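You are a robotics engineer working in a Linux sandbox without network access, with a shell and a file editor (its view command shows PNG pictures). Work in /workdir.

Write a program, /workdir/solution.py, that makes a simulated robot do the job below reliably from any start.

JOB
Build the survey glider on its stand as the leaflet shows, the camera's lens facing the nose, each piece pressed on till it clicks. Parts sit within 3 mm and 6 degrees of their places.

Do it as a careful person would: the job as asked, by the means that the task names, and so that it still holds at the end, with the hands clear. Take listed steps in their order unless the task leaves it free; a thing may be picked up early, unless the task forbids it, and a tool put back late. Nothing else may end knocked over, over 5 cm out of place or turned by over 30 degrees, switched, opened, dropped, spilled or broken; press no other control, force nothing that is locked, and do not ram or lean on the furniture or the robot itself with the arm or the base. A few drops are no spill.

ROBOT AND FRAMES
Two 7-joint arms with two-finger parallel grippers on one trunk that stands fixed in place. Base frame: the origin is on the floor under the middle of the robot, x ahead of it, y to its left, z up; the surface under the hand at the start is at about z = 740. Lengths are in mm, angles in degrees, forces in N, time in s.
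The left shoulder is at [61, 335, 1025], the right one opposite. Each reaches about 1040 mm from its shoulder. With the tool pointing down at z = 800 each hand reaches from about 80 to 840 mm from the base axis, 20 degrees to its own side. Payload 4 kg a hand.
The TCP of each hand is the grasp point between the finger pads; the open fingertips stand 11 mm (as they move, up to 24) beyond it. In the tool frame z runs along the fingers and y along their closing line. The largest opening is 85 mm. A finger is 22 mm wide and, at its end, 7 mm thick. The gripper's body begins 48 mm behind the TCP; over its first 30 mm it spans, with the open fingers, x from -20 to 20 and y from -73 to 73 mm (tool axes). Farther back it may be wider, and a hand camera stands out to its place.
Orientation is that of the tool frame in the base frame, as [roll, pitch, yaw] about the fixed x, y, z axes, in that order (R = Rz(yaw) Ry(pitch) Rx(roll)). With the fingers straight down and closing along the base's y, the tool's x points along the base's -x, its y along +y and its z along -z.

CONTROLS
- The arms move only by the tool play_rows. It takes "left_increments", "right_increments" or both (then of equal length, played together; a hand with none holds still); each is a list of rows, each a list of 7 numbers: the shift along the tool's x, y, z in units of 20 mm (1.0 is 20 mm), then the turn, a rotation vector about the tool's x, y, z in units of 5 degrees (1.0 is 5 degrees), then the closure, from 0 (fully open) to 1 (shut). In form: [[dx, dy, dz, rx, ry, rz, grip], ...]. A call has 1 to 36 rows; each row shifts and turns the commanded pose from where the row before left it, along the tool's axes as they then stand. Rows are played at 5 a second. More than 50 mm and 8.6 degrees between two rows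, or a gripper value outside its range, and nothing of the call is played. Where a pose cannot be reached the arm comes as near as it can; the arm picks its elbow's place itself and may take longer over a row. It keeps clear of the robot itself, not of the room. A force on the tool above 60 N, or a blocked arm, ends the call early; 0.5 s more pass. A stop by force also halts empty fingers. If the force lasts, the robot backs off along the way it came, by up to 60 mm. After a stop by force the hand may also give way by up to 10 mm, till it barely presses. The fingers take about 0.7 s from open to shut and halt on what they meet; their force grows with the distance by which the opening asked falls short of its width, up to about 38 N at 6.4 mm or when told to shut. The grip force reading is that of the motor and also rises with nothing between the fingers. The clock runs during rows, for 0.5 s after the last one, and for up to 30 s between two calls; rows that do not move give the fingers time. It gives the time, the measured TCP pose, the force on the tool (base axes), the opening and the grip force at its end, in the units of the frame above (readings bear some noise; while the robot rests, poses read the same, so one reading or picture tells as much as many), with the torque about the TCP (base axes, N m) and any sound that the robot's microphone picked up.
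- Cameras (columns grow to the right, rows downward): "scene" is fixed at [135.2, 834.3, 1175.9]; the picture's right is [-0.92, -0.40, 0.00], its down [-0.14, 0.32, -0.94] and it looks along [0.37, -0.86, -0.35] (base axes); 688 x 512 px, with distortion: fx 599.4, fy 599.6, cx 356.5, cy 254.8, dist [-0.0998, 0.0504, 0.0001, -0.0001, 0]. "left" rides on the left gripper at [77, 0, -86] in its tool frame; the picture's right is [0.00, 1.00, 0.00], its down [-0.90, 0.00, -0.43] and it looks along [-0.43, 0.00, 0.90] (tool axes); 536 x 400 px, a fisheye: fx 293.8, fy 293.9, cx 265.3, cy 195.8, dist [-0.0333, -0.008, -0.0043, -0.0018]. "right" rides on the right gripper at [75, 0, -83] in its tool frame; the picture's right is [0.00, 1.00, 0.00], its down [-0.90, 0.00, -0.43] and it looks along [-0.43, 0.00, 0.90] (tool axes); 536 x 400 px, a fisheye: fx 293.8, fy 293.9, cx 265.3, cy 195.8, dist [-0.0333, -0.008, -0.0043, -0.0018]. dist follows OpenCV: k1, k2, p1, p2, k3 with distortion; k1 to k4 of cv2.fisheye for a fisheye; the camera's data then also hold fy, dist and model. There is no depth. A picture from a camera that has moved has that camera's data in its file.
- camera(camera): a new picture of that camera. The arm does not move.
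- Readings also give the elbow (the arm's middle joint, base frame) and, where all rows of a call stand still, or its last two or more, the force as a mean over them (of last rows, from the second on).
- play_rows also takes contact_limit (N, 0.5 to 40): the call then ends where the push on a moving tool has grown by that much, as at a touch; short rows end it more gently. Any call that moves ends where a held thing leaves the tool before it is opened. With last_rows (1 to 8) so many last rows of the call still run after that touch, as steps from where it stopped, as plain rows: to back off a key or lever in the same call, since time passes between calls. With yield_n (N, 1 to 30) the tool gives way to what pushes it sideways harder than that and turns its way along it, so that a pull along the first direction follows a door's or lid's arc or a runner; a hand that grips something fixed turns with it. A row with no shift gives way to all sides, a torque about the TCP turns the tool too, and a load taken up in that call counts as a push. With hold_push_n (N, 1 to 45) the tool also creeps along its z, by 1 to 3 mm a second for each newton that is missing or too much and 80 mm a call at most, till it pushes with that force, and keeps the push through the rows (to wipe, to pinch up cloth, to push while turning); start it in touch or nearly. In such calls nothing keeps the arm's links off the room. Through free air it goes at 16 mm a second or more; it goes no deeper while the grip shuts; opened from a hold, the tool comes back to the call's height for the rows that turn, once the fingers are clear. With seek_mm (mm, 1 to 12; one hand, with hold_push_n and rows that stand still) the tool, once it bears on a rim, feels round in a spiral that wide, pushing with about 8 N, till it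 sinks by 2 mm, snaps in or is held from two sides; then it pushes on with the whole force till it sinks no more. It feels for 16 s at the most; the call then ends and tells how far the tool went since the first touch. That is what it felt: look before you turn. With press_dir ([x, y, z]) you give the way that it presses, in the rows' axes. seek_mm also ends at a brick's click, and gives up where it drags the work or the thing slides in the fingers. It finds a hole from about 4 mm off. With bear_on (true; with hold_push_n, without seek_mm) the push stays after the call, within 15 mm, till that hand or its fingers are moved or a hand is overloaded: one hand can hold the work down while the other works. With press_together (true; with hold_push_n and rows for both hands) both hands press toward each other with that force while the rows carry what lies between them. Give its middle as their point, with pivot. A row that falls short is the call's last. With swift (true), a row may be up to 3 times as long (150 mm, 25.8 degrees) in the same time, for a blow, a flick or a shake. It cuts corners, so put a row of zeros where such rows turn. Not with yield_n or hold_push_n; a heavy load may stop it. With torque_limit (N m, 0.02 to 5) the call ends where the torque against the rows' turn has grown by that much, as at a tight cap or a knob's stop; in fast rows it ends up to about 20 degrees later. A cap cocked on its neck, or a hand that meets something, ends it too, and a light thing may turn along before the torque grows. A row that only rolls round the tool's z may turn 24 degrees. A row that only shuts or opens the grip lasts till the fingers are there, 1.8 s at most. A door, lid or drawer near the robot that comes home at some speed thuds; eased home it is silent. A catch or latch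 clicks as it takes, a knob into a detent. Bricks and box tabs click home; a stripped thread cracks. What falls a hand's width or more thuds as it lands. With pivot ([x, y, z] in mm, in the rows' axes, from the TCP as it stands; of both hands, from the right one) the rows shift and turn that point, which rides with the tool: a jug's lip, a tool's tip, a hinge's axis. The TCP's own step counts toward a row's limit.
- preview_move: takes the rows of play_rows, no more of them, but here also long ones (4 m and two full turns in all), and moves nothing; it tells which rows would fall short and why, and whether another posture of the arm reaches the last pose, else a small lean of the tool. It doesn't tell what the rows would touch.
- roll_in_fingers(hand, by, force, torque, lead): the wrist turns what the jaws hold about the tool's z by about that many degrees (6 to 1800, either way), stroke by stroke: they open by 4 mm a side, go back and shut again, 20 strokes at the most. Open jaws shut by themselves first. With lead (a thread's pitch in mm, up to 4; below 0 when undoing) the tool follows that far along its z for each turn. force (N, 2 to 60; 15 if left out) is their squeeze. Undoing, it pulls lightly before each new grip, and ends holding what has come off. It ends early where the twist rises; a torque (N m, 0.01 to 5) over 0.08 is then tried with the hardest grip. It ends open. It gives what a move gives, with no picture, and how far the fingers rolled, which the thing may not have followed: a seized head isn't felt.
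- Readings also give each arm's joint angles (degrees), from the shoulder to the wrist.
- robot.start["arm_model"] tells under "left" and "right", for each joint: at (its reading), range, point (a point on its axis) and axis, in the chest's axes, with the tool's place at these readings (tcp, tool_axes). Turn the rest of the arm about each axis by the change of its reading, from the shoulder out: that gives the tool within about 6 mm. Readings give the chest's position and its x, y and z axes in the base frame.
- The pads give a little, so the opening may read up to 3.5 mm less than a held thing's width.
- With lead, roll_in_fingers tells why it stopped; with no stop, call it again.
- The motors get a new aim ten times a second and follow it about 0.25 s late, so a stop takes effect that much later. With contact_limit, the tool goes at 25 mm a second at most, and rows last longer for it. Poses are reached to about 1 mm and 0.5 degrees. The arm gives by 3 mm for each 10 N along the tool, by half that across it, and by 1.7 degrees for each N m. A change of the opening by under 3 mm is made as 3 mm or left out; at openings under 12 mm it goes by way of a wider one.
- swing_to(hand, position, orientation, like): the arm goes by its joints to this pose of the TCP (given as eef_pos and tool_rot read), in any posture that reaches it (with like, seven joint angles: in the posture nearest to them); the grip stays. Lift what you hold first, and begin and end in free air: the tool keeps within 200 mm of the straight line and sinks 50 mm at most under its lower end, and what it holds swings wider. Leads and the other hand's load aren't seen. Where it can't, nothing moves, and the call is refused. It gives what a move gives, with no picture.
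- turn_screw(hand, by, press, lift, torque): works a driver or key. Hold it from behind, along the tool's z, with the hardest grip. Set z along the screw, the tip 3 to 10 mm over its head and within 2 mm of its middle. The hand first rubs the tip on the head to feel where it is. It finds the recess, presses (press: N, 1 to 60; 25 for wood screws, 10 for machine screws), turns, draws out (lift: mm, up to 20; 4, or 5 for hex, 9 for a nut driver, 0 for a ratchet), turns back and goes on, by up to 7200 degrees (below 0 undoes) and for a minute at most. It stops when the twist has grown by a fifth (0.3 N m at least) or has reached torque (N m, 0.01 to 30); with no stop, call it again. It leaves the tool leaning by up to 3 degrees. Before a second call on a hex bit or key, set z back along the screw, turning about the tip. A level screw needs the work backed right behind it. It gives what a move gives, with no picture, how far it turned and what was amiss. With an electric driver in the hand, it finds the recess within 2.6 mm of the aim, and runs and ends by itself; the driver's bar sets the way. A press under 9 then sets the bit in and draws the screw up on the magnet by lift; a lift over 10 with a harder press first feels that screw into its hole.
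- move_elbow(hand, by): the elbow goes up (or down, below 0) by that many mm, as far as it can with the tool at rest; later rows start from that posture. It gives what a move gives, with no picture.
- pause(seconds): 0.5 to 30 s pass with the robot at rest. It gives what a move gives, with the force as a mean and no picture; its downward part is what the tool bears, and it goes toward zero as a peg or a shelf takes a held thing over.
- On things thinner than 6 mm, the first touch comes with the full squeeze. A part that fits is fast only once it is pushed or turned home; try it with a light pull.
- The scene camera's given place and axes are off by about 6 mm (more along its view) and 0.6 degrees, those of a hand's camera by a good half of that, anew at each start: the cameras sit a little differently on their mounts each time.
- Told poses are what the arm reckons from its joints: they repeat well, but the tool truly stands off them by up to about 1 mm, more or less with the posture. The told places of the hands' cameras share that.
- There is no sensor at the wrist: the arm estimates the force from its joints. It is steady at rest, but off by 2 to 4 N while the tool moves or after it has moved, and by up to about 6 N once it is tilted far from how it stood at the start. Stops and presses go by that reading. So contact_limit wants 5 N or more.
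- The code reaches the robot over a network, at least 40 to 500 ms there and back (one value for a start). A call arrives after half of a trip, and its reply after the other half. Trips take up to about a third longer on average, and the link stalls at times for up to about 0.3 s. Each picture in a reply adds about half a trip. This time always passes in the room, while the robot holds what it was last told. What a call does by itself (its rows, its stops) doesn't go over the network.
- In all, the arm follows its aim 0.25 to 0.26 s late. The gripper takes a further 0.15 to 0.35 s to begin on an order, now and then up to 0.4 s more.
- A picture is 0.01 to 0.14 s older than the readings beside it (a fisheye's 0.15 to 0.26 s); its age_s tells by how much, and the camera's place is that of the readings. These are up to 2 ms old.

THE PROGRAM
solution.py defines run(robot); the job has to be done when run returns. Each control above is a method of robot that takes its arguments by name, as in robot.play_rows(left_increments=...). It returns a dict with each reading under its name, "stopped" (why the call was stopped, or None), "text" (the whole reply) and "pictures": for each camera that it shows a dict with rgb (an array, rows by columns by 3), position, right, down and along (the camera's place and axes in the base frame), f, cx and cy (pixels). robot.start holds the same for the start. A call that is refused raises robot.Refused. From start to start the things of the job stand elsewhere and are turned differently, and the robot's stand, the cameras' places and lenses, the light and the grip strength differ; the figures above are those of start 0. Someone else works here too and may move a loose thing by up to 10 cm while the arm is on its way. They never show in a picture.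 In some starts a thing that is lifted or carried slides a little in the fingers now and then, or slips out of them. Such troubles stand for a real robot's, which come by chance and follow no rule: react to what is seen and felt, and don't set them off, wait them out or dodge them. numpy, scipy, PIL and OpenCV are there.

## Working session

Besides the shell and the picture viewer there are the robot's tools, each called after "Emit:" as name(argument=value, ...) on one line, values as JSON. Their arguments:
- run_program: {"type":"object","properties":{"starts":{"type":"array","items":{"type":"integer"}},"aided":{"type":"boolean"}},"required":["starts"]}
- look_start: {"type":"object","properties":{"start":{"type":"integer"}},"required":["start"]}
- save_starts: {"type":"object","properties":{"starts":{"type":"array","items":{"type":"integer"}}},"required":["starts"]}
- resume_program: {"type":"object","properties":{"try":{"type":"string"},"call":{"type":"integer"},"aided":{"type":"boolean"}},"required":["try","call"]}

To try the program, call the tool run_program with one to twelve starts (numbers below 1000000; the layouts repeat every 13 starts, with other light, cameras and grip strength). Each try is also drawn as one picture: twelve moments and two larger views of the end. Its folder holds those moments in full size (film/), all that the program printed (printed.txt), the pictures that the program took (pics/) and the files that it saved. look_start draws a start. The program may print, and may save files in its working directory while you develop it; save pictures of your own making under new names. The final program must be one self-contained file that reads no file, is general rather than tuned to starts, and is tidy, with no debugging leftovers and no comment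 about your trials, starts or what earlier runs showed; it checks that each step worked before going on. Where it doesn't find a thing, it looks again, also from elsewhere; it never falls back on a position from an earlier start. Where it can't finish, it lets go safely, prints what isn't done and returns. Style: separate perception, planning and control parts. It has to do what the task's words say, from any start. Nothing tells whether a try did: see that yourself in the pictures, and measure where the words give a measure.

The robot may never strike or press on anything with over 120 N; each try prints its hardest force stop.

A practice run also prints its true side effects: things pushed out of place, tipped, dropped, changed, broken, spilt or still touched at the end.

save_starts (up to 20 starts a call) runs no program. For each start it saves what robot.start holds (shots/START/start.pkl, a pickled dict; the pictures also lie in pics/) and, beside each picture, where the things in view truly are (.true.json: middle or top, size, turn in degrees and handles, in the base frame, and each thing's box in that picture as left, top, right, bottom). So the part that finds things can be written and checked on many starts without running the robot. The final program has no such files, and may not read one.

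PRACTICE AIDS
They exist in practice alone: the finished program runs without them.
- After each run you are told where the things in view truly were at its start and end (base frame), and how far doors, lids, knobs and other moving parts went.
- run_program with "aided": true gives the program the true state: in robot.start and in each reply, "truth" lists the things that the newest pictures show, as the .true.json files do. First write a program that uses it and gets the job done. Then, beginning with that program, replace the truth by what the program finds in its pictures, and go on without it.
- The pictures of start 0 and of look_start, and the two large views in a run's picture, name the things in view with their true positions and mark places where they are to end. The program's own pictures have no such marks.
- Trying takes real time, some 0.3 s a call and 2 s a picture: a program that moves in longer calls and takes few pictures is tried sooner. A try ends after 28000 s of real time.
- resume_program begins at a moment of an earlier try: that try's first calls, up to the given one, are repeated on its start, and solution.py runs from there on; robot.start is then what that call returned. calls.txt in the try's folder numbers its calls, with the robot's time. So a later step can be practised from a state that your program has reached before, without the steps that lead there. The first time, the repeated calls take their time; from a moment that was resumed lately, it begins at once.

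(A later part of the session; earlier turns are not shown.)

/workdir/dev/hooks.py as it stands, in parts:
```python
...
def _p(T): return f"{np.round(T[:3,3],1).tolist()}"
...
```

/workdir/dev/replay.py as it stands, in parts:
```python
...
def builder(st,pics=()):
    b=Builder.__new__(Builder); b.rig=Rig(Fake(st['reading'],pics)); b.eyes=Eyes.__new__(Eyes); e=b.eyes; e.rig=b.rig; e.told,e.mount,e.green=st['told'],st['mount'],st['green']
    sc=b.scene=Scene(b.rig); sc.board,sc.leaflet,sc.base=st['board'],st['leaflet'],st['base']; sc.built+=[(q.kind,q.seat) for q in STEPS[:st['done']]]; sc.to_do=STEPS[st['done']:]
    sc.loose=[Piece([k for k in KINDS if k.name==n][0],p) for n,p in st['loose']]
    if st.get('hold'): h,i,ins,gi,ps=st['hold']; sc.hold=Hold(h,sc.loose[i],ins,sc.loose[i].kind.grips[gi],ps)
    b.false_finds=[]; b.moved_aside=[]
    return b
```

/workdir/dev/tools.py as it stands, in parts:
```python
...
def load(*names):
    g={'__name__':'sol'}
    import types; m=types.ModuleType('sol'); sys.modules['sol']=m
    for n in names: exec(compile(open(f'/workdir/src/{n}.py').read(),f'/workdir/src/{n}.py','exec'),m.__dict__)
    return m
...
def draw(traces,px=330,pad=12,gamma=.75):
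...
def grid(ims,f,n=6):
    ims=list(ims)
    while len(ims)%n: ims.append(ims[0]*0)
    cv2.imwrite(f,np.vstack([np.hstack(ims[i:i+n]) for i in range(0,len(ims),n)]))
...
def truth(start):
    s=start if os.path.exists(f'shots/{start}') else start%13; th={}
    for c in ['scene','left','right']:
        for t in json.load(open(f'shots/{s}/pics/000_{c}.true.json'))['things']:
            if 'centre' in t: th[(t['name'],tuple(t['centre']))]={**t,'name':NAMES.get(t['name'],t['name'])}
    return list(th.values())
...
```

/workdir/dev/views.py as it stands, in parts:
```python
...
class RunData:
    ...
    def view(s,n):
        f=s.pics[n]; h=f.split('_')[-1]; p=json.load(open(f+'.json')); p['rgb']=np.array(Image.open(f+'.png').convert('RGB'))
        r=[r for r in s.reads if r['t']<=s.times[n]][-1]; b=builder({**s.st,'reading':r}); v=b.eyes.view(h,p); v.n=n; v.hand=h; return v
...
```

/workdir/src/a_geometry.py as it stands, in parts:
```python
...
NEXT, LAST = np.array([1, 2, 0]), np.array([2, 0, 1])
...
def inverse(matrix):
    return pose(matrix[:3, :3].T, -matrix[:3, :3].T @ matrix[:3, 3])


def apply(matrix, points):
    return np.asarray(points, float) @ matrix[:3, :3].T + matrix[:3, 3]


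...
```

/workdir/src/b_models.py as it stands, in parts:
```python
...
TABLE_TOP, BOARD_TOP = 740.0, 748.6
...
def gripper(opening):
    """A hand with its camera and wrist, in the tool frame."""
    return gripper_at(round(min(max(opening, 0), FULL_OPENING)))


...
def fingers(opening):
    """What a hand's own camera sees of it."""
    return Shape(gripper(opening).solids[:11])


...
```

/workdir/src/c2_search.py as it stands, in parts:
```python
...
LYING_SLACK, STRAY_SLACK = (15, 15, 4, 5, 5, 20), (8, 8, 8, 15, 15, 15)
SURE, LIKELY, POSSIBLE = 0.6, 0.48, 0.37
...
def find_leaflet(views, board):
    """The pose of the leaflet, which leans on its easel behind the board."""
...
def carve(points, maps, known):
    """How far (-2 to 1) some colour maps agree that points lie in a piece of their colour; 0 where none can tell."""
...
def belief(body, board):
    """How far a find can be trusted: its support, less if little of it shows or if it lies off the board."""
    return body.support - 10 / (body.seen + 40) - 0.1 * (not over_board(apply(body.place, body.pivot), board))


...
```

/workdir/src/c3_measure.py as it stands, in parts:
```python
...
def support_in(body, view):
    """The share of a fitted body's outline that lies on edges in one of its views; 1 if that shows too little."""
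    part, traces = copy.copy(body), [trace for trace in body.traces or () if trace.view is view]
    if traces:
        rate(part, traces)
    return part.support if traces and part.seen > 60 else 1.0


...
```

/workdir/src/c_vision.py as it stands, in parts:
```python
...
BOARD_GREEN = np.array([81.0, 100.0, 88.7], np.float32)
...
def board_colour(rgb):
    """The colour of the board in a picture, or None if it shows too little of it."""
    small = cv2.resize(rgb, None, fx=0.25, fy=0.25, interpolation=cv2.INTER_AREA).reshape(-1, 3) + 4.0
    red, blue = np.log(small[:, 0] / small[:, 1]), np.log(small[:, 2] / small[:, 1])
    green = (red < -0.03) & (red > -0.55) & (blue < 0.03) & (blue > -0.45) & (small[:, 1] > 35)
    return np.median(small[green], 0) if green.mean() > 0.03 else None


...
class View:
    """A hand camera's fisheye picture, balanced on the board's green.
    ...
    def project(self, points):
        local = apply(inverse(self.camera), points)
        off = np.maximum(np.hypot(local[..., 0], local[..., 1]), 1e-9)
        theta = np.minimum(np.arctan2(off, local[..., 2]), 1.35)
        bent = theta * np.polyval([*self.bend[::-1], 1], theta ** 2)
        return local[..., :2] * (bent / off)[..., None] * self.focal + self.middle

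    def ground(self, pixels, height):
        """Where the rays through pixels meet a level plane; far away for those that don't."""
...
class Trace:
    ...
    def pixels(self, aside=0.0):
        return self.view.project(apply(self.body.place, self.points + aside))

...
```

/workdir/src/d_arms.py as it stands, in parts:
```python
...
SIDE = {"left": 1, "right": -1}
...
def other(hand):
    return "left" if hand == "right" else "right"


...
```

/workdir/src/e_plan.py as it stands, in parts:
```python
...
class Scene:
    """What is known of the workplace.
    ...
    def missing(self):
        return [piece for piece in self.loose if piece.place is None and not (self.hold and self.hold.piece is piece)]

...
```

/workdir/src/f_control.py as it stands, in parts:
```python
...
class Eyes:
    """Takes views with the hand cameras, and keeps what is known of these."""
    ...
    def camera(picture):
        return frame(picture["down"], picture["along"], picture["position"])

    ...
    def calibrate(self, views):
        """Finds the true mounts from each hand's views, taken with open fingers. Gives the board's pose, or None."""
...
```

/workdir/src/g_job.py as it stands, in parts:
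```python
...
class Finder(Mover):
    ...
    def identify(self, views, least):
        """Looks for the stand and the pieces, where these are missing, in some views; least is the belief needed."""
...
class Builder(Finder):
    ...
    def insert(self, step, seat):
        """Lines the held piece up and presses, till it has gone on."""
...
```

```bash
cd /workdir; grep -n "==" runs/029_start48/log.txt; sed -n '/== long pin in hole 3/,/== long pin in hole 4/p' runs/029_start48/log.txt | cut -c1-250;  sed -n '/== short pin in hole 1/,$p' runs/029_start48/log.txt | grep -v "not found" | cut -c1-250
```

```text
17:  43.9 == beam on the stand cpu 102 mem 1220
30: 125.7 == long pin in hole 3 cpu 106 mem 1220
74: 332.7 == long pin in hole 4 cpu 115 mem 1220
92: 422.9 == long pin in hole 8 cpu 119 mem 1220
111: 506.3 == long pin in hole 9 cpu 123 mem 1220
135: 627.1 == short pin in hole 1 cpu 132 mem 1220
157: 725.5 == short pin in hole 6 cpu 137 mem 1220
 125.7 == long pin in hole 3 cpu 106 mem 1220
 125.7    state 1 call 49
 125.7  take left long pin [301.4, 58.5, 756.5] (0, -4.5, 5)X lean0 c2.6 open28 
 137.4   track#11 long pin 0.89/0.89 d[-2.1, 0.6, -1.0] a5
 140.7   not found long pin  
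 140.7   track#13 long pin 0.38/0.00 d[-0.7, 0.4, -1.1] a4 | long pin 0.51/0.51 d[-0.0, -0.0, 0.5] a2
 140.7   EXC take Mishap('the long pin is no longer where it was seen')
 146.1  search ['long pin']
 159.2   found long pin [395.4, 37.2, 758.3] [ 0.    1.   -0.05]
 159.2  take right long pin [377.7, -380.5, 758.4] (0, -4.5, 5)X lean0 c2.7 open28 
 165.1   track#14 long pin 0.92/0.92 d[0.1, -0.9, -4.0] a2 | short pin 0.92/0.92 d[1.2, -0.4, -2.5] a2 | short pin 0.68/0.68 d[-3.0, 0.0, 1.1] a6
 168.4   track#16 long pin 0.86/0.86 d[0.0, 0.3, 0.3] a2 | short pin 0.86/0.79 d[0.8, -0.7, -1.4] a2 | short pin 0.57/0.54 d[-4.6, -0.9, 0.6] a2
 174.4   closed right 11.7 for 11.8
 176.2   held#17 r [0.91] n1 [0.5, -0.1, 1.1] [0.0, 1.6, 0.2] 
 176.2  hand_over [470.7, -206.4, 833.2] (0, 0, 24)Y lean0 c0.6
 181.1    elbow {'hand': 'right', 'by': 56.780387025710525} [-33.1, 41.0, -42.7, 110.4, -4.1, 35.9, 92.2] 
 188.2    elbow {'hand': 'left', 'by': 47.97282945693655} [-15.5, 51.4, -49.2, 108.6, -57.6, 24.4, 37.9] 
 192.5   held#19 lr [0.75, 0.9] n11 [0.3, -0.0, 0.1] [0.1, -3.0, -0.2]  flip-69
 200.1   closed left 11.7 for 11.8
 203.9   held#21 lr [0.65, 0.69] n11 [2.5, 0.3, 0.7] [0.3, -2.0, -0.2] 
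 203.9  seat left [417.5, -10.0, 799.3]
 203.9    elbow {'hand': 'left', 'by': 53.94395681621222} [-2.0, 66.1, -50.6, 101.8, -87.5, 14.1, 70.2] 
 212.8    note left [442.5, -76.5, 874.0] F [-1.0, 0.1, -0.9] w 0.0 [] stopped in row 17 (left hand): the held thing left the tool; the commanded pose is now the measured one
 212.8   EXC move Slip('the piece has slipped out of the fingers')
 221.0    swing left True
 224.3  search ['long pin']
 232.0   found long pin [443.1, -27.4, 762.4] [-0.    1.   -0.07]
 232.0  take left long pin [443.1, -27.4, 762.4] (0, -4.5, 1)X lean-20 c7.0 open28 
 242.1    move left [409.4, -72.2, 859.6] off [2.1 0.2] dj 8 [42.0, 61.0, -38.0, 57.0, 40.0, 96.0, 13.0]  []
 242.1   track#22 long pin 0.97/0.97 d[-0.5, -0.3, 1.3] a179 | tailplane 0.00/1.00 d[0.0, 0.0, 0.0] a0
 245.7   track#24 long pin 0.93/0.91 d[0.0, 0.0, -0.6] a0 | tailplane 0.00/1.00 d[0.0, 0.0, 0.0] a0
 251.2   closed left 12.0 for 11.8
 253.2   held#25 l [0.56] n11 [-0.1, -0.0, 0.1] [-0.0, -0.1, -0.4] 
 253.2  hand_over [464.2, -155.2, 834.5] (0, 0, 24)Y lean0 c0.6
 261.3    elbow {'hand': 'left', 'by': 57.276787956270255} [40.3, 41.8, -25.6, 102.5, 85.3, 28.6, 120.3] 
 271.8   held#27 rl [0.83, 0.77] n1 [0.4, -0.9, -1.3] [0.0, 1.2, -0.4]  flip-25
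 279.1   closed right 12.0 for 11.8
 282.9   held#29 rl [0.87, 0.75] n1 [-0.3, 0.5, 0.6] [0.4, -0.5, -0.1] 
 282.9  seat right [417.5, -10.0, 799.3]
 315.7   watch left [478.1, 124.5, 903.5] eye [-1.0, 231.0, 93.0] setbacks 0
 315.7   held#31 rl [0.85, 1.0] n1 [-1.2, -0.2, 1.6] [0.4, 1.2, -0.0]  G0.76 d[0.7, -0.4, 0.3] @[40.7, -0.1, 35.1] tilt1.3 yaw-179.8
 319.3   held#33 rl [0.85, 1.0] n1 [1.0, -0.1, -1.5] [0.5, -1.7, -0.4]  G0.76 d[0.1, -0.0, -0.1] @[40.0, 0.6, 30.6] tilt1.5 yaw-179.4
 327.4    PRESS 35.0 3 moved [ -0.6   0.8 -25.4] F [1.3, 2.0, 2.8] w 12.0 ['the right tool went since the first touch: [-0.2, 1.1, -12.6]', 'heard: snap'] it sank and bears again, or is held from two sides
 332.7   seated#35 0.82 0.78 [-0.3, 0.0, -1.6] [0.0, 0.2, -0.0]
 332.7 == long pin in hole 4 cpu 115 mem 1220
 627.1 == short pin in hole 1 cpu 132 mem 1220
 627.1    state 5 call 295
 627.1  take right short pin [328.0, -364.4, 776.8] (0, 0, 24)Y lean20 c2.0 open28 
 638.5   track#82 short pin 0.59/0.59 d[1.3, -0.8, -1.1] a9
 642.3   track#84 short pin 0.60/0.61 d[-10.5, -6.7, -9.4] a3
 652.4   EXC close_on Mishap('the fingers did not get hold of the short pin')
 656.0  take right short pin [439.8, -393.4, 755.8] (0, -4.5, 5)X lean0 c2.6 open28 
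 659.6   track#85 short pin 0.95/0.95 d[-1.1, -0.9, -3.3] a3
 663.3   track#87 short pin 0.92/0.93 d[-0.2, -0.8, -1.3] a3
 669.1   closed right 11.7 for 11.8
 671.1   held#88 r [0.75] n1 [-0.1, -0.2, -1.0] [0.1, -1.5, 1.0] 
 671.1  hand_over [470.5, -171.1, 865.7] (0, 0, 24)Y lean0 c0.4
 684.5   held#90 lr [0.82, 1.0] n5 [-0.6, -0.7, 1.0] [0.0, -1.9, 1.2] 
 688.2   held#92 lr [0.77, 0.57] n11 [0.3, -0.5, -0.2] [-0.0, -0.6, -1.3] 
 695.0   closed left 11.7 for 11.8
 699.0   held#94 lr [0.7, 0.76] n11 [0.7, -0.0, 0.4] [0.3, 0.3, -0.1] 
 699.0  seat left [379.3, -11.0, 838.7]
 708.3   watch right [378.3, -62.8, 901.4] eye [-1.0, -167.0, 67.0] setbacks 1
 708.3   held#96 lr [0.53, 0.75] n11 [-0.5, -0.2, 0.4] [0.2, -0.7, -0.1]  G0.80 d[-2.7, 0.5, -0.0] @[79.5, 1.0, 77.6] tilt179.4 yaw-179.8
 712.0   held#98 lr [0.47, 0.79] n11 [0.1, -0.1, 0.1] [0.1, -0.6, -0.1]  G0.80 d[0.3, 0.1, -0.1] @[81.7, 0.3, 68.8] tilt179.4 yaw-179.8
 720.5    PRESS 35.0 3 moved [  2.2   0.3 -29. ] F [-0.5, 1.9, 1.0] w 11.7 ['the left tool went since the first touch: [1.3, -0.4, -16.3]', 'heard: snap'] it sank and bears again, or is held from two sides
 725.5   seated#100 0.77 0.8 [-0.1, -0.1, 1.6] [-0.1, 1.2, 0.3]
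 725.5 == short pin in hole 6 cpu 137 mem 1220
 725.5    state 6 call 351
 725.5  take right short pin [328.7, -367.7, 775.6] (0, 0, 24)Y lean20 c2.2 open28 
 737.1   track#101 short pin 0.75/0.75 d[-6.2, -4.6, -8.5] a11
 740.8   track#103 short pin 0.75/0.77 d[-10.9, -5.9, -11.6] a4
 744.0   track#105 short pin 0.68/0.61 d[-9.0, -4.7, -9.5] a3
 751.7    note right [330.9, -372.1, 784.5] F [-1.0, 2.0, 0.0] w 28.1 ['heard: thud'] 
 753.7   EXC close_on Mishap('the fingers did not get hold of the short pin')
 757.7  take right short pin [326.4, -374.3, 771.2] (0, 0, 24)Y lean10 c8.0 open28 
 762.0   track#106 short pin 0.13/0.13 d[-0.2, 5.9, 6.0] a5
 762.0   EXC take Mishap('the short pin is no longer where it was seen')
 767.0  search ['short pin']
1041.5    move left [420.6, -200.8, 938.4] off [2.2 0.1] dj 12 [43.0, 57.0, -42.0, 45.0, 34.0, 87.0, 19.0]  []
1246.3   EXC carry_out GiveUp('the short pin is nowhere to be seen')
1280.1 end cpu 769
```

```bash
cd /workdir; head -17 runs/029_start48/log.txt | cut -c1-200; python3 - <<'E'
import cv2,numpy as np
ims=[cv2.imread(f'/workdir/runs/029_start48/ov_{i:04d}.jpg') for i in (82,83,84,101,102,103,104,105,106,14)]
cv2.imwrite('/workdir/v/a.png',np.vstack([np.hstack(ims[:5]),np.hstack(ims[5:])]))
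E
ls runs/029_start48/pics | head -30; grep -n "camera" runs/029_start48/calls.txt | sed -n 1,200p | awk -F: '{print $2 $3}' | head -100 | cut -c1-80 | sed -n 78,100p
```

```text
   7.9    swing right True
  12.5    swing left True
  43.9   found green-tipped wing [514.2, 258.1, 749.1] [-0.03  0.    1.  ]
  43.9   found red-tipped wing [556.6, -203.8, 749.6] [-0.02 -0.    1.  ]
  43.9   found tailplane [477.0, -210.4, 749.2] [-0.04  0.    1.  ]
  43.9   found beam [450.3, 81.1, 750.0] [0.   0.02 1.  ]
  43.9   found fin [423.7, 322.0, 760.3] [ 0.06  0.99 -0.1 ]
  43.9   found wing clamp [424.1, 238.6, 748.8] [-0.02  0.    1.  ]
  43.9   found camera pod [352.5, 186.2, 748.3] [-0.02 -0.    1.  ]
  43.9   found canopy [327.8, 279.6, 760.8] [ 0.14  0.99 -0.05]
  43.9   found long pin [382.5, -252.0, 755.9] [0.   1.   0.02]
  43.9   found long pin [412.8, -250.9, 757.3] [-0.    1.   -0.04]
  43.9   found long pin [302.3, 58.0, 755.6] [-0.    1.    0.01]
  43.9   found long pin [377.7, -380.5, 758.4] [ 0.    1.   -0.05]
  43.9   found short pin [439.0, -393.5, 754.6] [0.   1.   0.07]
  43.9   found short pin [328.0, -364.4, 776.8] [ 0.    0.8  -0.61]
  43.9 == beam on the stand cpu 102 mem 1220
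000_left.json
000_left.png
000_right.json
000_right.png
000_scene.json
000_scene.png
008_left.json
008_left.png
010_left.json
010_left.png
013_left.json
013_left.png
015_left.json
015_left.png
019_right.json
019_right.png
022_right.json
022_right.png
024_right.json
024_right.png
027_right.json
027_right.png
032_left.json
032_left.png
036_left.json
036_left.png
041_left.json
041_left.png
050_left.json
050_left.png
277 593.8 s camera
278 594.6 s camera
284 610.9 s camera
285 611.6 s camera
287 614.6 s camera
288 615.4 s camera
294 627.7 s camera
295 628.6 s camera
300 639.1 s camera
303 642.7 s camera
312 660.2 s camera
315 663.9 s camera
319 671.7 s camera
324 685.0 s camera
325 685.7 s camera
328 688.7 s camera
329 689.4 s camera
334 699.6 s camera
335 700.5 s camera
340 708.8 s camera
341 709.5 s camera
343 712.7 s camera
344 713.4 s camera
```

View /workdir/v/a.png

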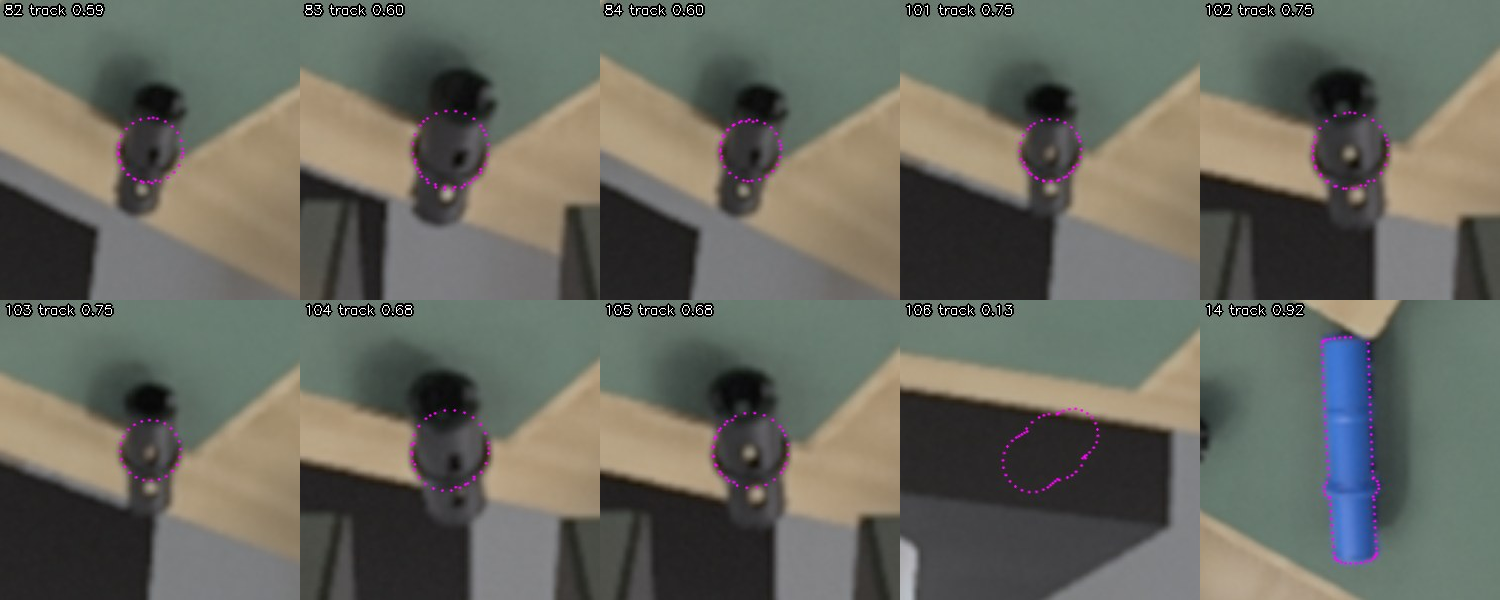

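```bash
cd /workdir/dev; cat surv3.py; cat find1.py; cat ../src/a_geometry.py | sed -n 95,201p
```

```text
from views import *
import sol
_e=sol.explain; OUT=[]
def ex(pixels,source,maps,known,board):
    r=_e(pixels,source,maps,known,board)
    if r and r[1].support>.42:
        k,b=r; c=apply(b.place,k.shape.centre); e=min([np.linalg.norm(c-t['centre']) for t in T if t['name']==k.name],default=999)
        f=carve(apply(b.place,k.core)[None],maps,known).mean(); V=best_views([m.view for m in maps],k.shape,b.place); g=carve(apply(b.place,k.core)[None],[m for m in maps if m.view in V],known).mean()
        OUT.append(f"{k.name[:3]}{'' if e<15 else '!'} {belief(b,board):.2f}")
    return r
sol.explain=ex
for run in sys.argv[1:]:
    R=RunData(run); st=int(R.d.split('start')[-1]); T=truth(st); t0=time.time(); OUT.clear()
    R.st={**R.st,'mount':dict(R.st['told']),'hold':None}; vs=[R.view(n) for n in sorted(R.pics)[:8]]
    P={h:json.load(open(f'{R.d}/pics/000_{h}.json')) for h in SIDE}; tools={h:Eyes.camera(P[h])@inverse(R.st['told'][h]) for h in SIDE}
    for h in SIDE:
        p=P[h]; p['rgb']=np.array(Image.open(f'{R.d}/pics/000_{h}.png').convert('RGB')); tool=tools[h]; g=board_colour(p['rgb'])
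        v=View(p,tool,R.st['told'][h],BOARD_GREEN if g is None else g,[(fingers(85),tool),(gripper(85),tools[other(h)])]); v.hand=h; vs.insert(0,v)
    b=builder(R.st); sc=b.scene=Scene(b.rig); V={h:[v for v in vs if v.hand==h] for h in SIDE}
    sc.board=b.eyes.calibrate(V); sc.leaflet=find_leaflet(vs,sc.board); b.identify(V['left']+V['right'],POSSIBLE); print(run,f'{time.time()-t0:.0f}s',[p.kind.name for p in sc.missing()],' '.join(dict.fromkeys(OUT)),flush=True)
"""find1.py RUN mishapN t0 t1: identify offline in the search views"""
import sys
from views import *
R=RunData(sys.argv[1]); st=pickle.load(open(R.d+f'/mishap_{sys.argv[2]}.pkl','rb')); b=builder(st); sc=b.scene
sc.hold=None
ns=[n for n in sorted(R.pics) if float(sys.argv[3])<R.times.get(n,1e9)<float(sys.argv[4])]; V=[R.view(n) for n in ns]; print(len(V),'views; missing',[p.kind.name for p in sc.missing()])
kinds=[p.kind for p in sc.missing()]; ims=[]
for i in range(2,min(len(V),int(os.environ.get('N',5)))+1):
    t=time.time(); r=discover(kinds,V[max(0,i-5):i],sc.things(),sc.board,POSSIBLE)
    print(i,[(k.name,round(q.support,2),round(belief(q,sc.board),2),round(q.seen),apply(q.place,k.shape.centre).round(1).tolist(),q.place[2,:3].round(2).tolist()) for k,q in r],f'{time.time()-t:.1f}s')
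for k,q in r: ims+=[draw([t],300,30) for t in q.traces]
if ims and not os.environ.get('RAW'): grid(ims,'/workdir/v/a.png',4)
else: grid([np.clip(v.rgb,0,255).astype(np.uint8)[:,:,::-1] for v in V[:6]],'/workdir/v/a.png',3)
class Solid:
    """A convex piece of one colour, with its face planes and with points sampled along its edges."""

    def __init__(self, colour, corners, spacing=2.0):
        self.colour, self.corners = colour, np.asarray(corners, float)
        hull = ConvexHull(self.corners)
        self.planes = np.unique(hull.equations.round(6), axis=0)
        self.centre = (self.corners.min(0) + self.corners.max(0)) / 2
        self.radius = np.linalg.norm(self.corners - self.centre, axis=1).max()
        face, slot = np.nonzero(hull.neighbors > np.arange(len(hull.neighbors))[:, None])
        sides = np.stack([hull.equations[face, :3], hull.equations[hull.neighbors[face, slot], :3]], 1)
        ends = np.stack([hull.simplices[face, (slot + 1) % 3], hull.simplices[face, (slot + 2) % 3]], 1)
        bent = (sides[:, 0] * sides[:, 1]).sum(1) < 0.99999
        sides, ends = sides[bent], ends[bent]
        lengths = np.linalg.norm(self.corners[ends[:, 1]] - self.corners[ends[:, 0]], axis=1)
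        counts = np.maximum(1, np.round(lengths / spacing)).astype(int)
        edge = np.repeat(np.arange(len(ends)), counts)
        self.ends, self.sides = ends[edge], sides[edge]
        self.share = np.concatenate([(np.arange(n) + 0.5) / n for n in counts])[:, None]
        span = self.corners[self.ends[:, 1]] - self.corners[self.ends[:, 0]]
        self.points = self.corners[self.ends[:, 0]] + self.share * span
        self.steps = span / counts[edge, None]
        self.skin = np.vstack([self.corners, self.points])

    def distance(self, points):
        """Signed distance of points; too small rather than too large beside an edge."""
        return (points @ self.planes[:, :3].T + self.planes[:, 3]).max(-1)

    def entry(self, eye, rays):
        """How far each unit ray from the eye goes till it enters; infinite where it misses."""
        result = np.full(len(rays), np.inf)
        offset = self.centre - eye
        near = np.nonzero(offset @ offset - (rays @ offset) ** 2 < self.radius ** 2)[0]
        if len(near):
            slope = rays[near] @ self.planes[:, :3].T
            depth = -(self.planes[:, :3] @ eye + self.planes[:, 3]) / np.where(slope == 0, 1e-12, slope)
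            enter = np.where(slope < 0, depth, -np.inf).max(1)
            leave = np.where(slope >= 0, depth, np.inf).min(1)
            result[near] = np.where((enter < leave) & (enter > 0), enter, np.inf)
        return result


class Shape:
    """A rigid thing made of convex solids. The first solid has the thing's main colour."""

    def __init__(self, solids):
        self.solids = solids
        self.corners = np.vstack([solid.corners for solid in solids])
        self.centre = (self.corners.min(0) + self.corners.max(0)) / 2
        self.radius = np.linalg.norm(self.corners - self.centre, axis=1).max()
        self.centres = np.array([solid.centre for solid in solids])
        self.radii = np.array([solid.radius for solid in solids])


def gap(shape, place, others, limit=15.0):
    """The clearance, up to limit, between a placed shape and a list of (shape, pose); below 0 in overlap."""
    best = limit
    for other, other_place in others:
        there = inverse(other_place) @ place
        centres = apply(there, shape.centres)
        loose = np.linalg.norm(centres[:, None] - other.centres, axis=2) - shape.radii[:, None] - other.radii
        back = inverse(there)
        for i, j in zip(*np.nonzero(loose < best)):
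            a, b = shape.solids[i], other.solids[j]
            if b.distance(centres[i]) - a.radius > best or a.distance(apply(back, b.centre)) - b.radius > best:
                continue
            for solid, points in ((b, apply(there, a.skin)), (a, apply(back, b.skin))):
                points = points[((points - solid.centre) ** 2).sum(1) < (solid.radius + max(best, 0)) ** 2]
                if len(points):
                    best = min(best, solid.distance(points).min())
    return float(best)


def first_hit(eye, rays, things):
    """How far each unit ray from the eye goes till it meets one of some (shape, pose); infinite where it misses."""
    return np.min([np.full(len(rays), np.inf)] + [solid.entry(apply(inverse(place), eye), rays @ place[:3, :3])
                                                  for shape, place in things for solid in shape.solids], 0)


def circle(radius, centre=(0, 0), sides=24):
    around = np.linspace(0, 2 * np.pi, sides, endpoint=False)
    return np.column_stack([np.cos(around), np.sin(around)]) * radius + centre


def rounded(half_x, half_y, radius, sides=16):
    """The outline of a rectangle with round corners."""
    return np.vstack([circle(radius, (sx * (half_x - radius), sy * (half_y - radius)), sides)
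                      for sx in (-1, 1) for sy in (-1, 1)])


def stack(*layers):
    """The corners of (outline, height) layers."""
    return np.vstack([np.column_stack([outline, np.full(len(outline), z)]) for outline, z in layers])


def prism(outline, bottom, top):
    return stack((outline, bottom), (outline, top))


def box(xs, ys, zs):
    return np.array(list(itertools.product(xs, ys, zs)), float)


def lathe(profile, centre=(0, 0), sides=24):
    """The corners of a round thing with a profile of (radius, height)."""
    return stack(*[(circle(radius, centre, sides), z) for radius, z in profile])
```

```bash
cd /workdir/dev; cat views.py; cat > surv4.py <<'E'
"""surv4.py RUN x y: what explain does at patches near a point"""
from views import *
import sol
run=sys.argv[1]; P0=np.array([float(sys.argv[2]),float(sys.argv[3])]); ims=[]
_e=sol.explain; _r=sol.refine; ON=[0]
def rf(kind,place,views,blockers,slack=LYING_SLACK):
    b=_r(kind,place,views,blockers,slack)
    if ON[0]: print('   refine',kind.name,'stray' if slack==STRAY_SLACK else 'lying',apply(place,kind.shape.centre).round(),place[2,2].round(2),'->',apply(b.place,kind.shape.centre).round(),b.place[:3,2].round(2),f's{b.support:.2f} e{b.evidence:.0f} seen{b.seen:.0f}',[round(support_in(b,t.view),2) for t in b.traces or []])
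    return b
sol.refine=rf
def ex(pixels,source,maps,known,board):
    spot=source.view.ground(pixels.mean(0),BOARD_TOP+8); ON[0]=np.linalg.norm(spot[:2]-P0)<40
    if ON[0]:
        print('patch',source.colour,len(pixels),spot.round()); im=np.clip(source.view.rgb,0,255).astype(np.uint8)[:,:,::-1].copy(); im2=im.copy(); im2[pixels[:,1],pixels[:,0]]=(255,0,255); al=np.dstack([(255*source.alike*source.free).astype(np.uint8)]*3)
        c=source.view.project(np.array([*P0,756])).astype(int)
        for q in (im,im2,al): ims.append(cv2.resize(cv2.getRectSubPix(q,(100,100),tuple(map(float,c))),(300,300),interpolation=cv2.INTER_CUBIC))
    r=_e(pixels,source,maps,known,board)
    if ON[0] and r: print(' =>',r[0].name,apply(r[1].place,r[0].shape.centre).round(),round(belief(r[1],board),2)); ims.extend(draw([t],300,30) for t in r[1].traces[:3])
    ON[0]=0
    return r
sol.explain=ex
R=RunData(run); st=int(R.d.split('start')[-1])
R.st={**R.st,'mount':dict(R.st['told']),'hold':None}; vs=[R.view(n) for n in sorted(R.pics)[:8]]
P={h:json.load(open(f'{R.d}/pics/000_{h}.json')) for h in SIDE}; tools={h:Eyes.camera(P[h])@inverse(R.st['told'][h]) for h in SIDE}
for h in SIDE:
    p=P[h]; p['rgb']=np.array(Image.open(f'{R.d}/pics/000_{h}.png').convert('RGB')); tool=tools[h]; g=board_colour(p['rgb'])
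    v=View(p,tool,R.st['told'][h],BOARD_GREEN if g is None else g,[(fingers(85),tool),(gripper(85),tools[other(h)])]); v.hand=h; vs.insert(0,v)
b=builder(R.st); sc=b.scene=Scene(b.rig); V={h:[v for v in vs if v.hand==h] for h in SIDE}
sc.board=b.eyes.calibrate(V); sc.leaflet=find_leaflet(vs,sc.board); b.identify(V['left']+V['right'],POSSIBLE)
grid(ims,'/workdir/v/a.png',3)
E
python3 surv4.py 029_start48 308 -382
```

```text
from replay import *
from PIL import Image
class RunData:
    def __init__(s,run):
        s.d=run_dir(run); s.st=pickle.load(open(sorted(glob.glob(s.d+'/state_*.pkl'))[0],'rb'))
        s.reads=[r for n,k,r in records(s.d+'/calls.pkl')]; s.times={int(l.split()[0]):float(l.split()[1]) for l in open(s.d+'/calls.txt') if l.split()[0].isdigit()}
        s.pics={int(os.path.basename(f).split('_')[0]):f[:-5] for f in glob.glob(s.d+'/pics/*.json') if not os.path.basename(f).startswith('000')}
        cams=[int(l.split()[0]) for l in open(s.d+'/calls.txt') if 'camera' in l and l.split()[0].isdigit()]; s.pics=dict(zip(cams,[s.pics[n] for n in sorted(s.pics)]))
    def view(s,n):
        f=s.pics[n]; h=f.split('_')[-1]; p=json.load(open(f+'.json')); p['rgb']=np.array(Image.open(f+'.png').convert('RGB'))
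        r=[r for r in s.reads if r['t']<=s.times[n]][-1]; b=builder({**s.st,'reading':r}); v=b.eyes.view(h,p); v.n=n; v.hand=h; return v
    def after(s,t,count=1):
        """views taken just after the reading at time t"""
        return [s.view(n) for n in sorted(s.pics) if s.times[n]>=t-.05][:count] if 0 else [s.view(n) for n in [n for n in sorted(s.pics) if s.times[n]>=t-.05][:count]]
    def state(s,t):
        best=None
        for f in sorted(glob.glob(s.d+'/state_*.pkl')+glob.glob(s.d+'/mishap_*.pkl')):
            st=pickle.load(open(f,'rb'))
            if st['reading']['t']<=t and (best is None or st['reading']['t']>=best['reading']['t']): best=st
        return best
patch dark 106 [ 315. -381.  757.]
   refine short pin lying [ 248. -428.  756.] 0.0 -> [ 250. -429.  755.] [ 1.   -0.01 -0.  ] s0.29 e-6 seen102 [1.0, 1.0, 1.0, 1.0]
   refine short pin lying [ 319. -378.  768.] 1.0 -> [ 320. -378.  769.] [-0.01 -0.03  1.  ] s0.45 e17 seen164 [1.0, 1.0, 1.0, 1.0]
   refine short pin lying [ 319. -378.  768.] 1.0 -> [ 320. -378.  769.] [-0.02 -0.03  1.  ] s0.45 e17 seen164 [1.0, 1.0, 1.0, 1.0]
   refine short pin lying [ 310. -384.  756.] 0.0 -> [ 308. -384.  754.] [0.86 0.52 0.03] s0.81 e74 seen160 [1.0, 0.9, 1.0, 1.0]
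   refine short pin lying [ 308. -384.  754.] 0.03 -> [ 307. -384.  753.] [0.86 0.52 0.05] s0.81 e74 seen160 [1.0, 0.9, 1.0, 1.0]
   refine short pin lying [ 320. -378.  769.] 1.0 -> [ 320. -378.  770.] [-0.04 -0.06  1.  ] s0.46 e19 seen167 [1.0, 1.0, 1.0, 1.0]
   refine short pin lying [ 319. -379.  780.] 1.0 -> [ 320. -378.  780.] [-0.04 -0.06  1.  ] s0.26 e-16 seen169 [1.0, 0.14, 1.0, 1.0]
   refine short pin lying [ 320. -377.  760.] 1.0 -> [ 309. -383.  758.] [-0.02 -0.06  1.  ] s0.48 e21 seen160 [1.0, 1.0, 1.0, 1.0]
   refine short pin lying [ 320. -378.  769.] 1.0 -> [ 320. -378.  770.] [-0.04 -0.06  1.  ] s0.47 e19 seen167 [1.0, 1.0, 1.0, 1.0]
   refine short pin lying [ 319. -379.  780.] 1.0 -> [ 320. -378.  780.] [-0.04 -0.06  1.  ] s0.26 e-15 seen168 [1.0, 0.14, 1.0, 1.0]
   refine short pin lying [ 320. -377.  760.] 1.0 -> [ 309. -383.  758.] [-0.03 -0.06  1.  ] s0.48 e21 seen160 [1.0, 1.0, 1.0, 1.0]
   refine short pin stray [ 317. -381.  759.] 0.78 -> [ 316. -380.  760.] [0.55 0.39 0.74] s0.56 e25 seen120 [1.0, 1.0, 1.0, 1.0]
   refine short pin stray [ 316. -381.  757.] -0.72 -> [ 316. -377.  760.] [-0.56 -0.55 -0.63] s0.56 e26 seen125 [1.0, 1.0, 1.0, 1.0]
   refine short pin lying [ 316. -377.  760.] -0.63 -> [ 317. -376.  762.] [-0.55 -0.57 -0.61] s0.57 e28 seen127 [1.0, 1.0, 1.0, 1.0]
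   refine short pin lying [ 312. -382.  756.] -0.61 -> [ 315. -378.  757.] [-0.57 -0.57 -0.59] s0.55 e26 seen128 [1.0, 1.0, 1.0, 1.0]
   refine short pin lying [ 323. -370.  768.] -0.61 -> [ 318. -374.  766.] [-0.56 -0.58 -0.6 ] s0.54 e25 seen130 [1.0, 1.0, 1.0, 1.0]
   refine short pin lying [ 316. -380.  760.] 0.74 -> [ 316. -380.  760.] [0.55 0.4  0.73] s0.56 e25 seen120 [1.0, 1.0, 1.0, 1.0]
   refine short pin lying [ 321. -376.  768.] 0.73 -> [ 319. -377.  766.] [0.58 0.39 0.71] s0.55 e25 seen124 [1.0, 1.0, 1.0, 1.0]
   refine short pin lying [ 310. -384.  753.] 0.73 -> [ 312. -384.  754.] [0.49 0.44 0.75] s0.53 e20 seen115 [1.0, 1.0, 1.0, 1.0]
 => short pin [ 317. -376.  762.] 0.51
patch dark 41 [ 318. -378.  757.]
   refine short pin lying [ 326. -384.  756.] 0.0 -> [ 323. -386.  753.] [ 0.99 -0.12 -0.01] s0.39 e7 seen184 [0.43, 0.39, 1.0, 1.0]
   refine short pin lying [ 263. -468.  756.] 0.0 -> [ 267. -465.  755.] [ 0.03 -1.   -0.  ] s0.20 e-14 seen97 [1.0, 1.0, 1.0, 1.0]
   refine short pin lying [ 262. -441.  756.] 0.0 -> [ 265. -444.  755.] [ 0.14 -0.99  0.01] s0.27 e-8 seen103 [0.29, 1.0, 1.0, 1.0]
   refine short pin lying [ 315. -373.  756.] 0.0 -> [ 314. -375.  756.] [ 0.34 -0.94  0.01] s0.27 e-14 seen181 [0.23, 0.27, 1.0, 1.0]
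   refine short pin lying [ 323. -386.  753.] -0.01 -> [ 322. -386.  752.] [ 1.   -0.06 -0.04] s0.44 e16 seen184 [0.37, 0.49, 1.0, 1.0]
   refine short pin lying [ 332. -387.  752.] -0.04 -> [ 322. -387.  751.] [ 1.   -0.08 -0.06] s0.44 e16 seen185 [0.39, 0.48, 1.0, 1.0]
   refine short pin lying [ 313. -386.  752.] -0.04 -> [ 316. -387.  751.] [ 1.   -0.03 -0.05] s0.41 e11 seen181 [0.44, 0.42, 1.0, 1.0]
   refine short pin stray [ 291. -231.  886.] 0.21 -> [ 288. -231.  886.] [0.09 0.99 0.12] s0.25 e-20 seen205 [0.38, 0.17, 1.0]
   refine short pin stray [ 297. -236.  892.] 0.01 -> [ 296. -237.  893.] [0.53 0.85 0.  ] s0.03 e-100 seen312 [0.08, 0.0, 0.0, 1.0]
   refine short pin stray [ 297. -241.  892.] 0.05 -> [ 297. -239.  892.] [0.52 0.85 0.05] s0.02 e-99 seen302 [0.07, 0.0, 0.0, 1.0]
   refine short pin stray [ 318. -380.  761.] 0.79 -> [ 316. -379.  762.] [0.56 0.4  0.72] s0.56 e25 seen121 [1.0, 1.0, 1.0, 1.0]
   refine short pin stray [ 291. -238.  881.] -0.75 -> [ 292. -238.  880.] [ 0.05 -0.69 -0.72] s0.05 e-79 seen263 [0.06, 0.01, 0.12, 1.0]
   refine short pin lying [ 316. -379.  762.] 0.72 -> [ 316. -379.  762.] [0.57 0.4  0.72] s0.54 e23 seen122 [1.0, 1.0, 1.0, 1.0]
   refine short pin lying [ 322. -375.  769.] 0.72 -> [ 320. -376.  767.] [0.62 0.35 0.7 ] s0.50 e19 seen127 [1.0, 1.0, 1.0, 1.0]
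   refine short pin lying [ 311. -383.  755.] 0.72 -> [ 313. -382.  756.] [0.55 0.39 0.74] s0.54 e22 seen117 [1.0, 1.0, 1.0, 1.0]
 => short pin [ 316. -379.  762.] 0.48
```

View /workdir/v/a.png

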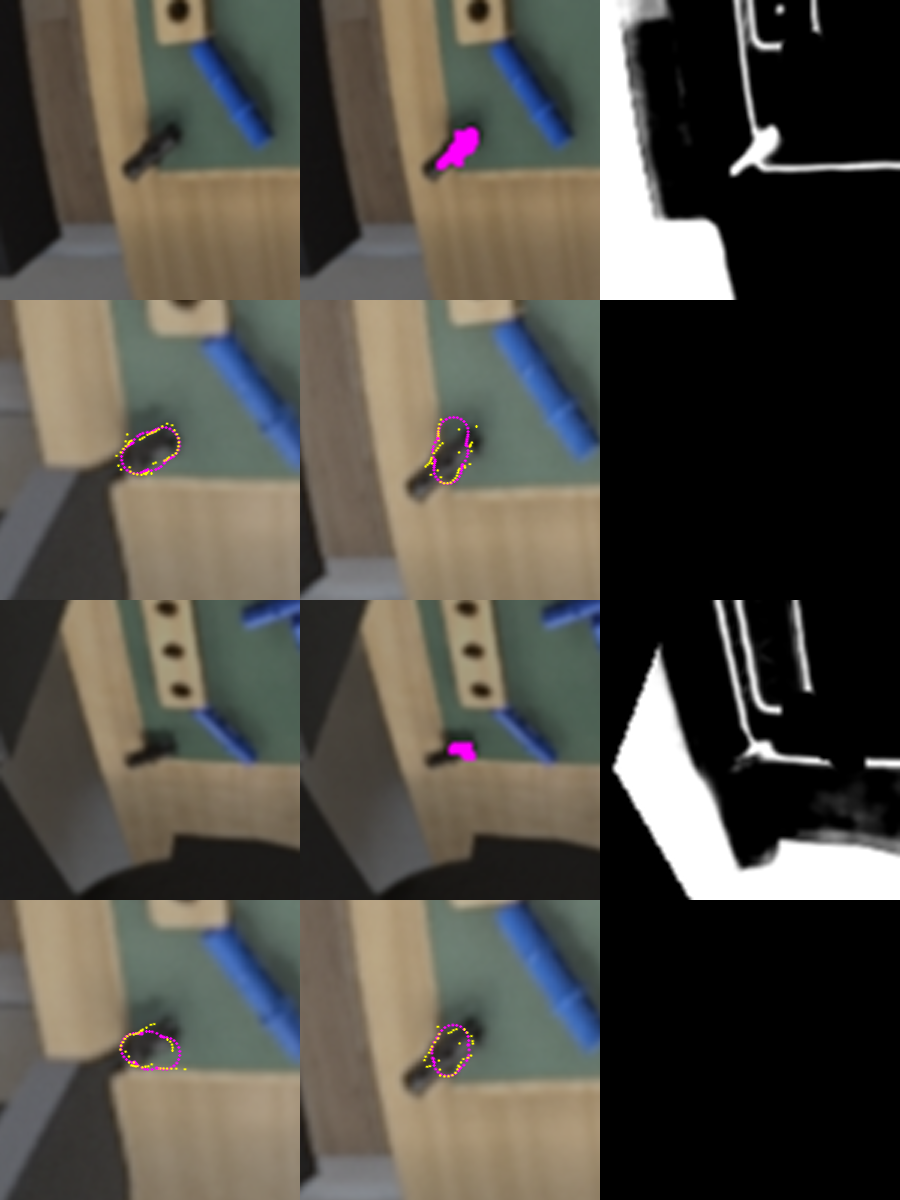

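```bash
cd /workdir/dev; cat tools.py | head -40; cat > surv5.py <<'E'
"""candidates that the colour test rejects or nearly rejects"""
from views import *
import sol
OUT=[]; LAST=[None]; _r=sol.remeasure; _p=sol.is_plausible
def rm(*a): LAST[0]=_r(*a); return LAST[0]
sol.remeasure=rm
def pl(kind,place,maps,known,board):
    r=_p(kind,place,maps,known,board); b=LAST[0]; c=apply(place,kind.shape.centre)
    f=carve(apply(place,kind.core)[None],maps,known).mean(); e=min([np.linalg.norm(c-t['centre']) for t in T if t['name']==kind.name],default=999)
    if b.support>.55 and (f<.45 or e>12): OUT.append(f"{kind.name[:5]}{'' if e<12 else '!%d'%e} s{b.support:.2f} b{belief(b,board):.2f} c{f:.2f} {'ok' if r else 'NO'};")
    return r
sol.is_plausible=pl
for run in sys.argv[1:]:
    R=RunData(run); st=int(R.d.split('start')[-1]); T=truth(st%13); t0=time.time(); OUT.clear()
    R.st={**R.st,'mount':dict(R.st['told']),'hold':None}; vs=[R.view(n) for n in sorted(R.pics)[:8]]
    P={h:json.load(open(f'{R.d}/pics/000_{h}.json')) for h in SIDE}; tools={h:Eyes.camera(P[h])@inverse(R.st['told'][h]) for h in SIDE}
    for h in SIDE:
        p=P[h]; p['rgb']=np.array(Image.open(f'{R.d}/pics/000_{h}.png').convert('RGB')); tool=tools[h]; g=board_colour(p['rgb'])
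        v=View(p,tool,R.st['told'][h],BOARD_GREEN if g is None else g,[(fingers(85),tool),(gripper(85),tools[other(h)])]); v.hand=h; vs.insert(0,v)
    b=builder(R.st); sc=b.scene=Scene(b.rig); V={h:[v for v in vs if v.hand==h] for h in SIDE}
    sc.board=b.eyes.calibrate(V); sc.leaflet=find_leaflet(vs,sc.board); b.identify(V['left']+V['right'],POSSIBLE); print(run,f'{time.time()-t0:.0f}s',[p.kind.name for p in sc.missing()],' '.join(dict.fromkeys(OUT)),flush=True)
E
A=$(cd ../runs; ls -d 020_* 021_* | tr '\n' ' '); B=$(cd ../runs; ls -d 019_* 024_* 029_* | tr '\n' ' '); (timeout 560 python3 surv5.py $A > /tmp/a.txt 2>&1 &) ; timeout 560 python3 surv5.py $B > /tmp/b.txt 2>&1; sleep 5; cat /tmp/a.txt /tmp/b.txt
```

```text
import sys,pickle,json,os,time
sys.path[:0]=['/workdir/src','/workdir/dev']
import numpy as np, cv2
def load(*names):
    g={'__name__':'sol'}
    import types; m=types.ModuleType('sol'); sys.modules['sol']=m
    for n in names: exec(compile(open(f'/workdir/src/{n}.py').read(),f'/workdir/src/{n}.py','exec'),m.__dict__)
    return m
def told(p):
    M=np.array([p['right'],p['down'],p['along']],float); u,_,v=np.linalg.svd(M); T=np.eye(4); T[:3,:3]=(u@v).T; T[:3,3]=p['position']; return T
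def draw(traces,px=330,pad=12,gamma=.75):
    traces=[t for t in traces if len(t.points)]
    if not traces: return np.zeros((px,px,3),np.uint8)
    v=traces[0].view; U=np.vstack([t.pixels() for t in traces]); c=(U.min(0)+U.max(0))/2; half=(U.max(0)-U.min(0)).max()/2+pad; s=px/2/half
    M=np.array([[s,0,px/2-s*c[0]],[0,s,px/2-s*c[1]]])
    im=cv2.warpAffine(v.rgb,M,(px,px),flags=cv2.INTER_CUBIC); im=(255*np.clip(im/260,0,1)**gamma).astype(np.uint8)[:,:,::-1].copy()
    for t in traces:
        for u,e,w in zip(t.pixels(),t.edges,t.trust):
            q=u*s+M[:,2]; cv2.circle(im,(int(q[0]*8),int(q[1]*8)),7,(255,0,255),-1,cv2.LINE_AA,3)
            if w>.2: q=e*s+M[:,2]; cv2.circle(im,(int(q[0]*8),int(q[1]*8)),5,(0,255,255),-1,cv2.LINE_AA,3)
    return im
def grid(ims,f,n=6):
    ims=list(ims)
    while len(ims)%n: ims.append(ims[0]*0)
    cv2.imwrite(f,np.vstack([np.hstack(ims[i:i+n]) for i in range(0,len(ims),n)]))
def label(im,t): cv2.putText(im,t,(4,14),0,.45,(0,0,0),3); cv2.putText(im,t,(4,14),0,.45,(255,255,255),1); return im
from scipy.spatial.transform import Rotation as _R
def toolpose(r,h):
    T=np.eye(4); T[:3,:3]=_R.from_euler('xyz',r[h+'_tool_rot'],degrees=True).as_matrix(); T[:3,3]=r[h+'_eef_pos']; return T
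NAMES={'glider stand':'stand','fuselage beam':'beam','long jumbo pin':'long pin','short jumbo pin':'short pin','tail fin':'fin'}
def truth(start):
    s=start if os.path.exists(f'shots/{start}') else start%13; th={}
    for c in ['scene','left','right']:
        for t in json.load(open(f'shots/{s}/pics/000_{c}.true.json'))['things']:
            if 'centre' in t: th[(t['name'],tuple(t['centre']))]={**t,'name':NAMES.get(t['name'],t['name'])}
    return list(th.values())
def make_views(S,A,cal=True):
    out=[]
    for h in('left','right'):
        B=[s for s in A if s['cam']==h]
Traceback (most recent call last):
  File "/workdir/dev/surv5.py", line 14, in <module>
    R=RunData(run); st=int(R.d.split('start')[-1]); T=truth(st%13); t0=time.time(); OUT.clear()
                                                      ~~~~~^^^^^^^
  File "/workdir/dev/tools.py", line 34, in truth
    for t in json.load(open(f'shots/{s}/pics/000_{c}.true.json'))['things']:
                       ~~~~^^^^^^^^^^^^^^^^^^^^^^^^^^^^^^^^^^^^^
FileNotFoundError: [Errno 2] No such file or directory: 'shots/1/pics/000_scene.true.json'
Traceback (most recent call last):
  File "/workdir/dev/surv5.py", line 14, in <module>
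    R=RunData(run); st=int(R.d.split('start')[-1]); T=truth(st%13); t0=time.time(); OUT.clear()
                                                      ~~~~~^^^^^^^
  File "/workdir/dev/tools.py", line 34, in truth
    for t in json.load(open(f'shots/{s}/pics/000_{c}.true.json'))['things']:
                       ~~~~^^^^^^^^^^^^^^^^^^^^^^^^^^^^^^^^^^^^^
FileNotFoundError: [Errno 2] No such file or directory: 'shots/10/pics/000_scene.true.json'
```

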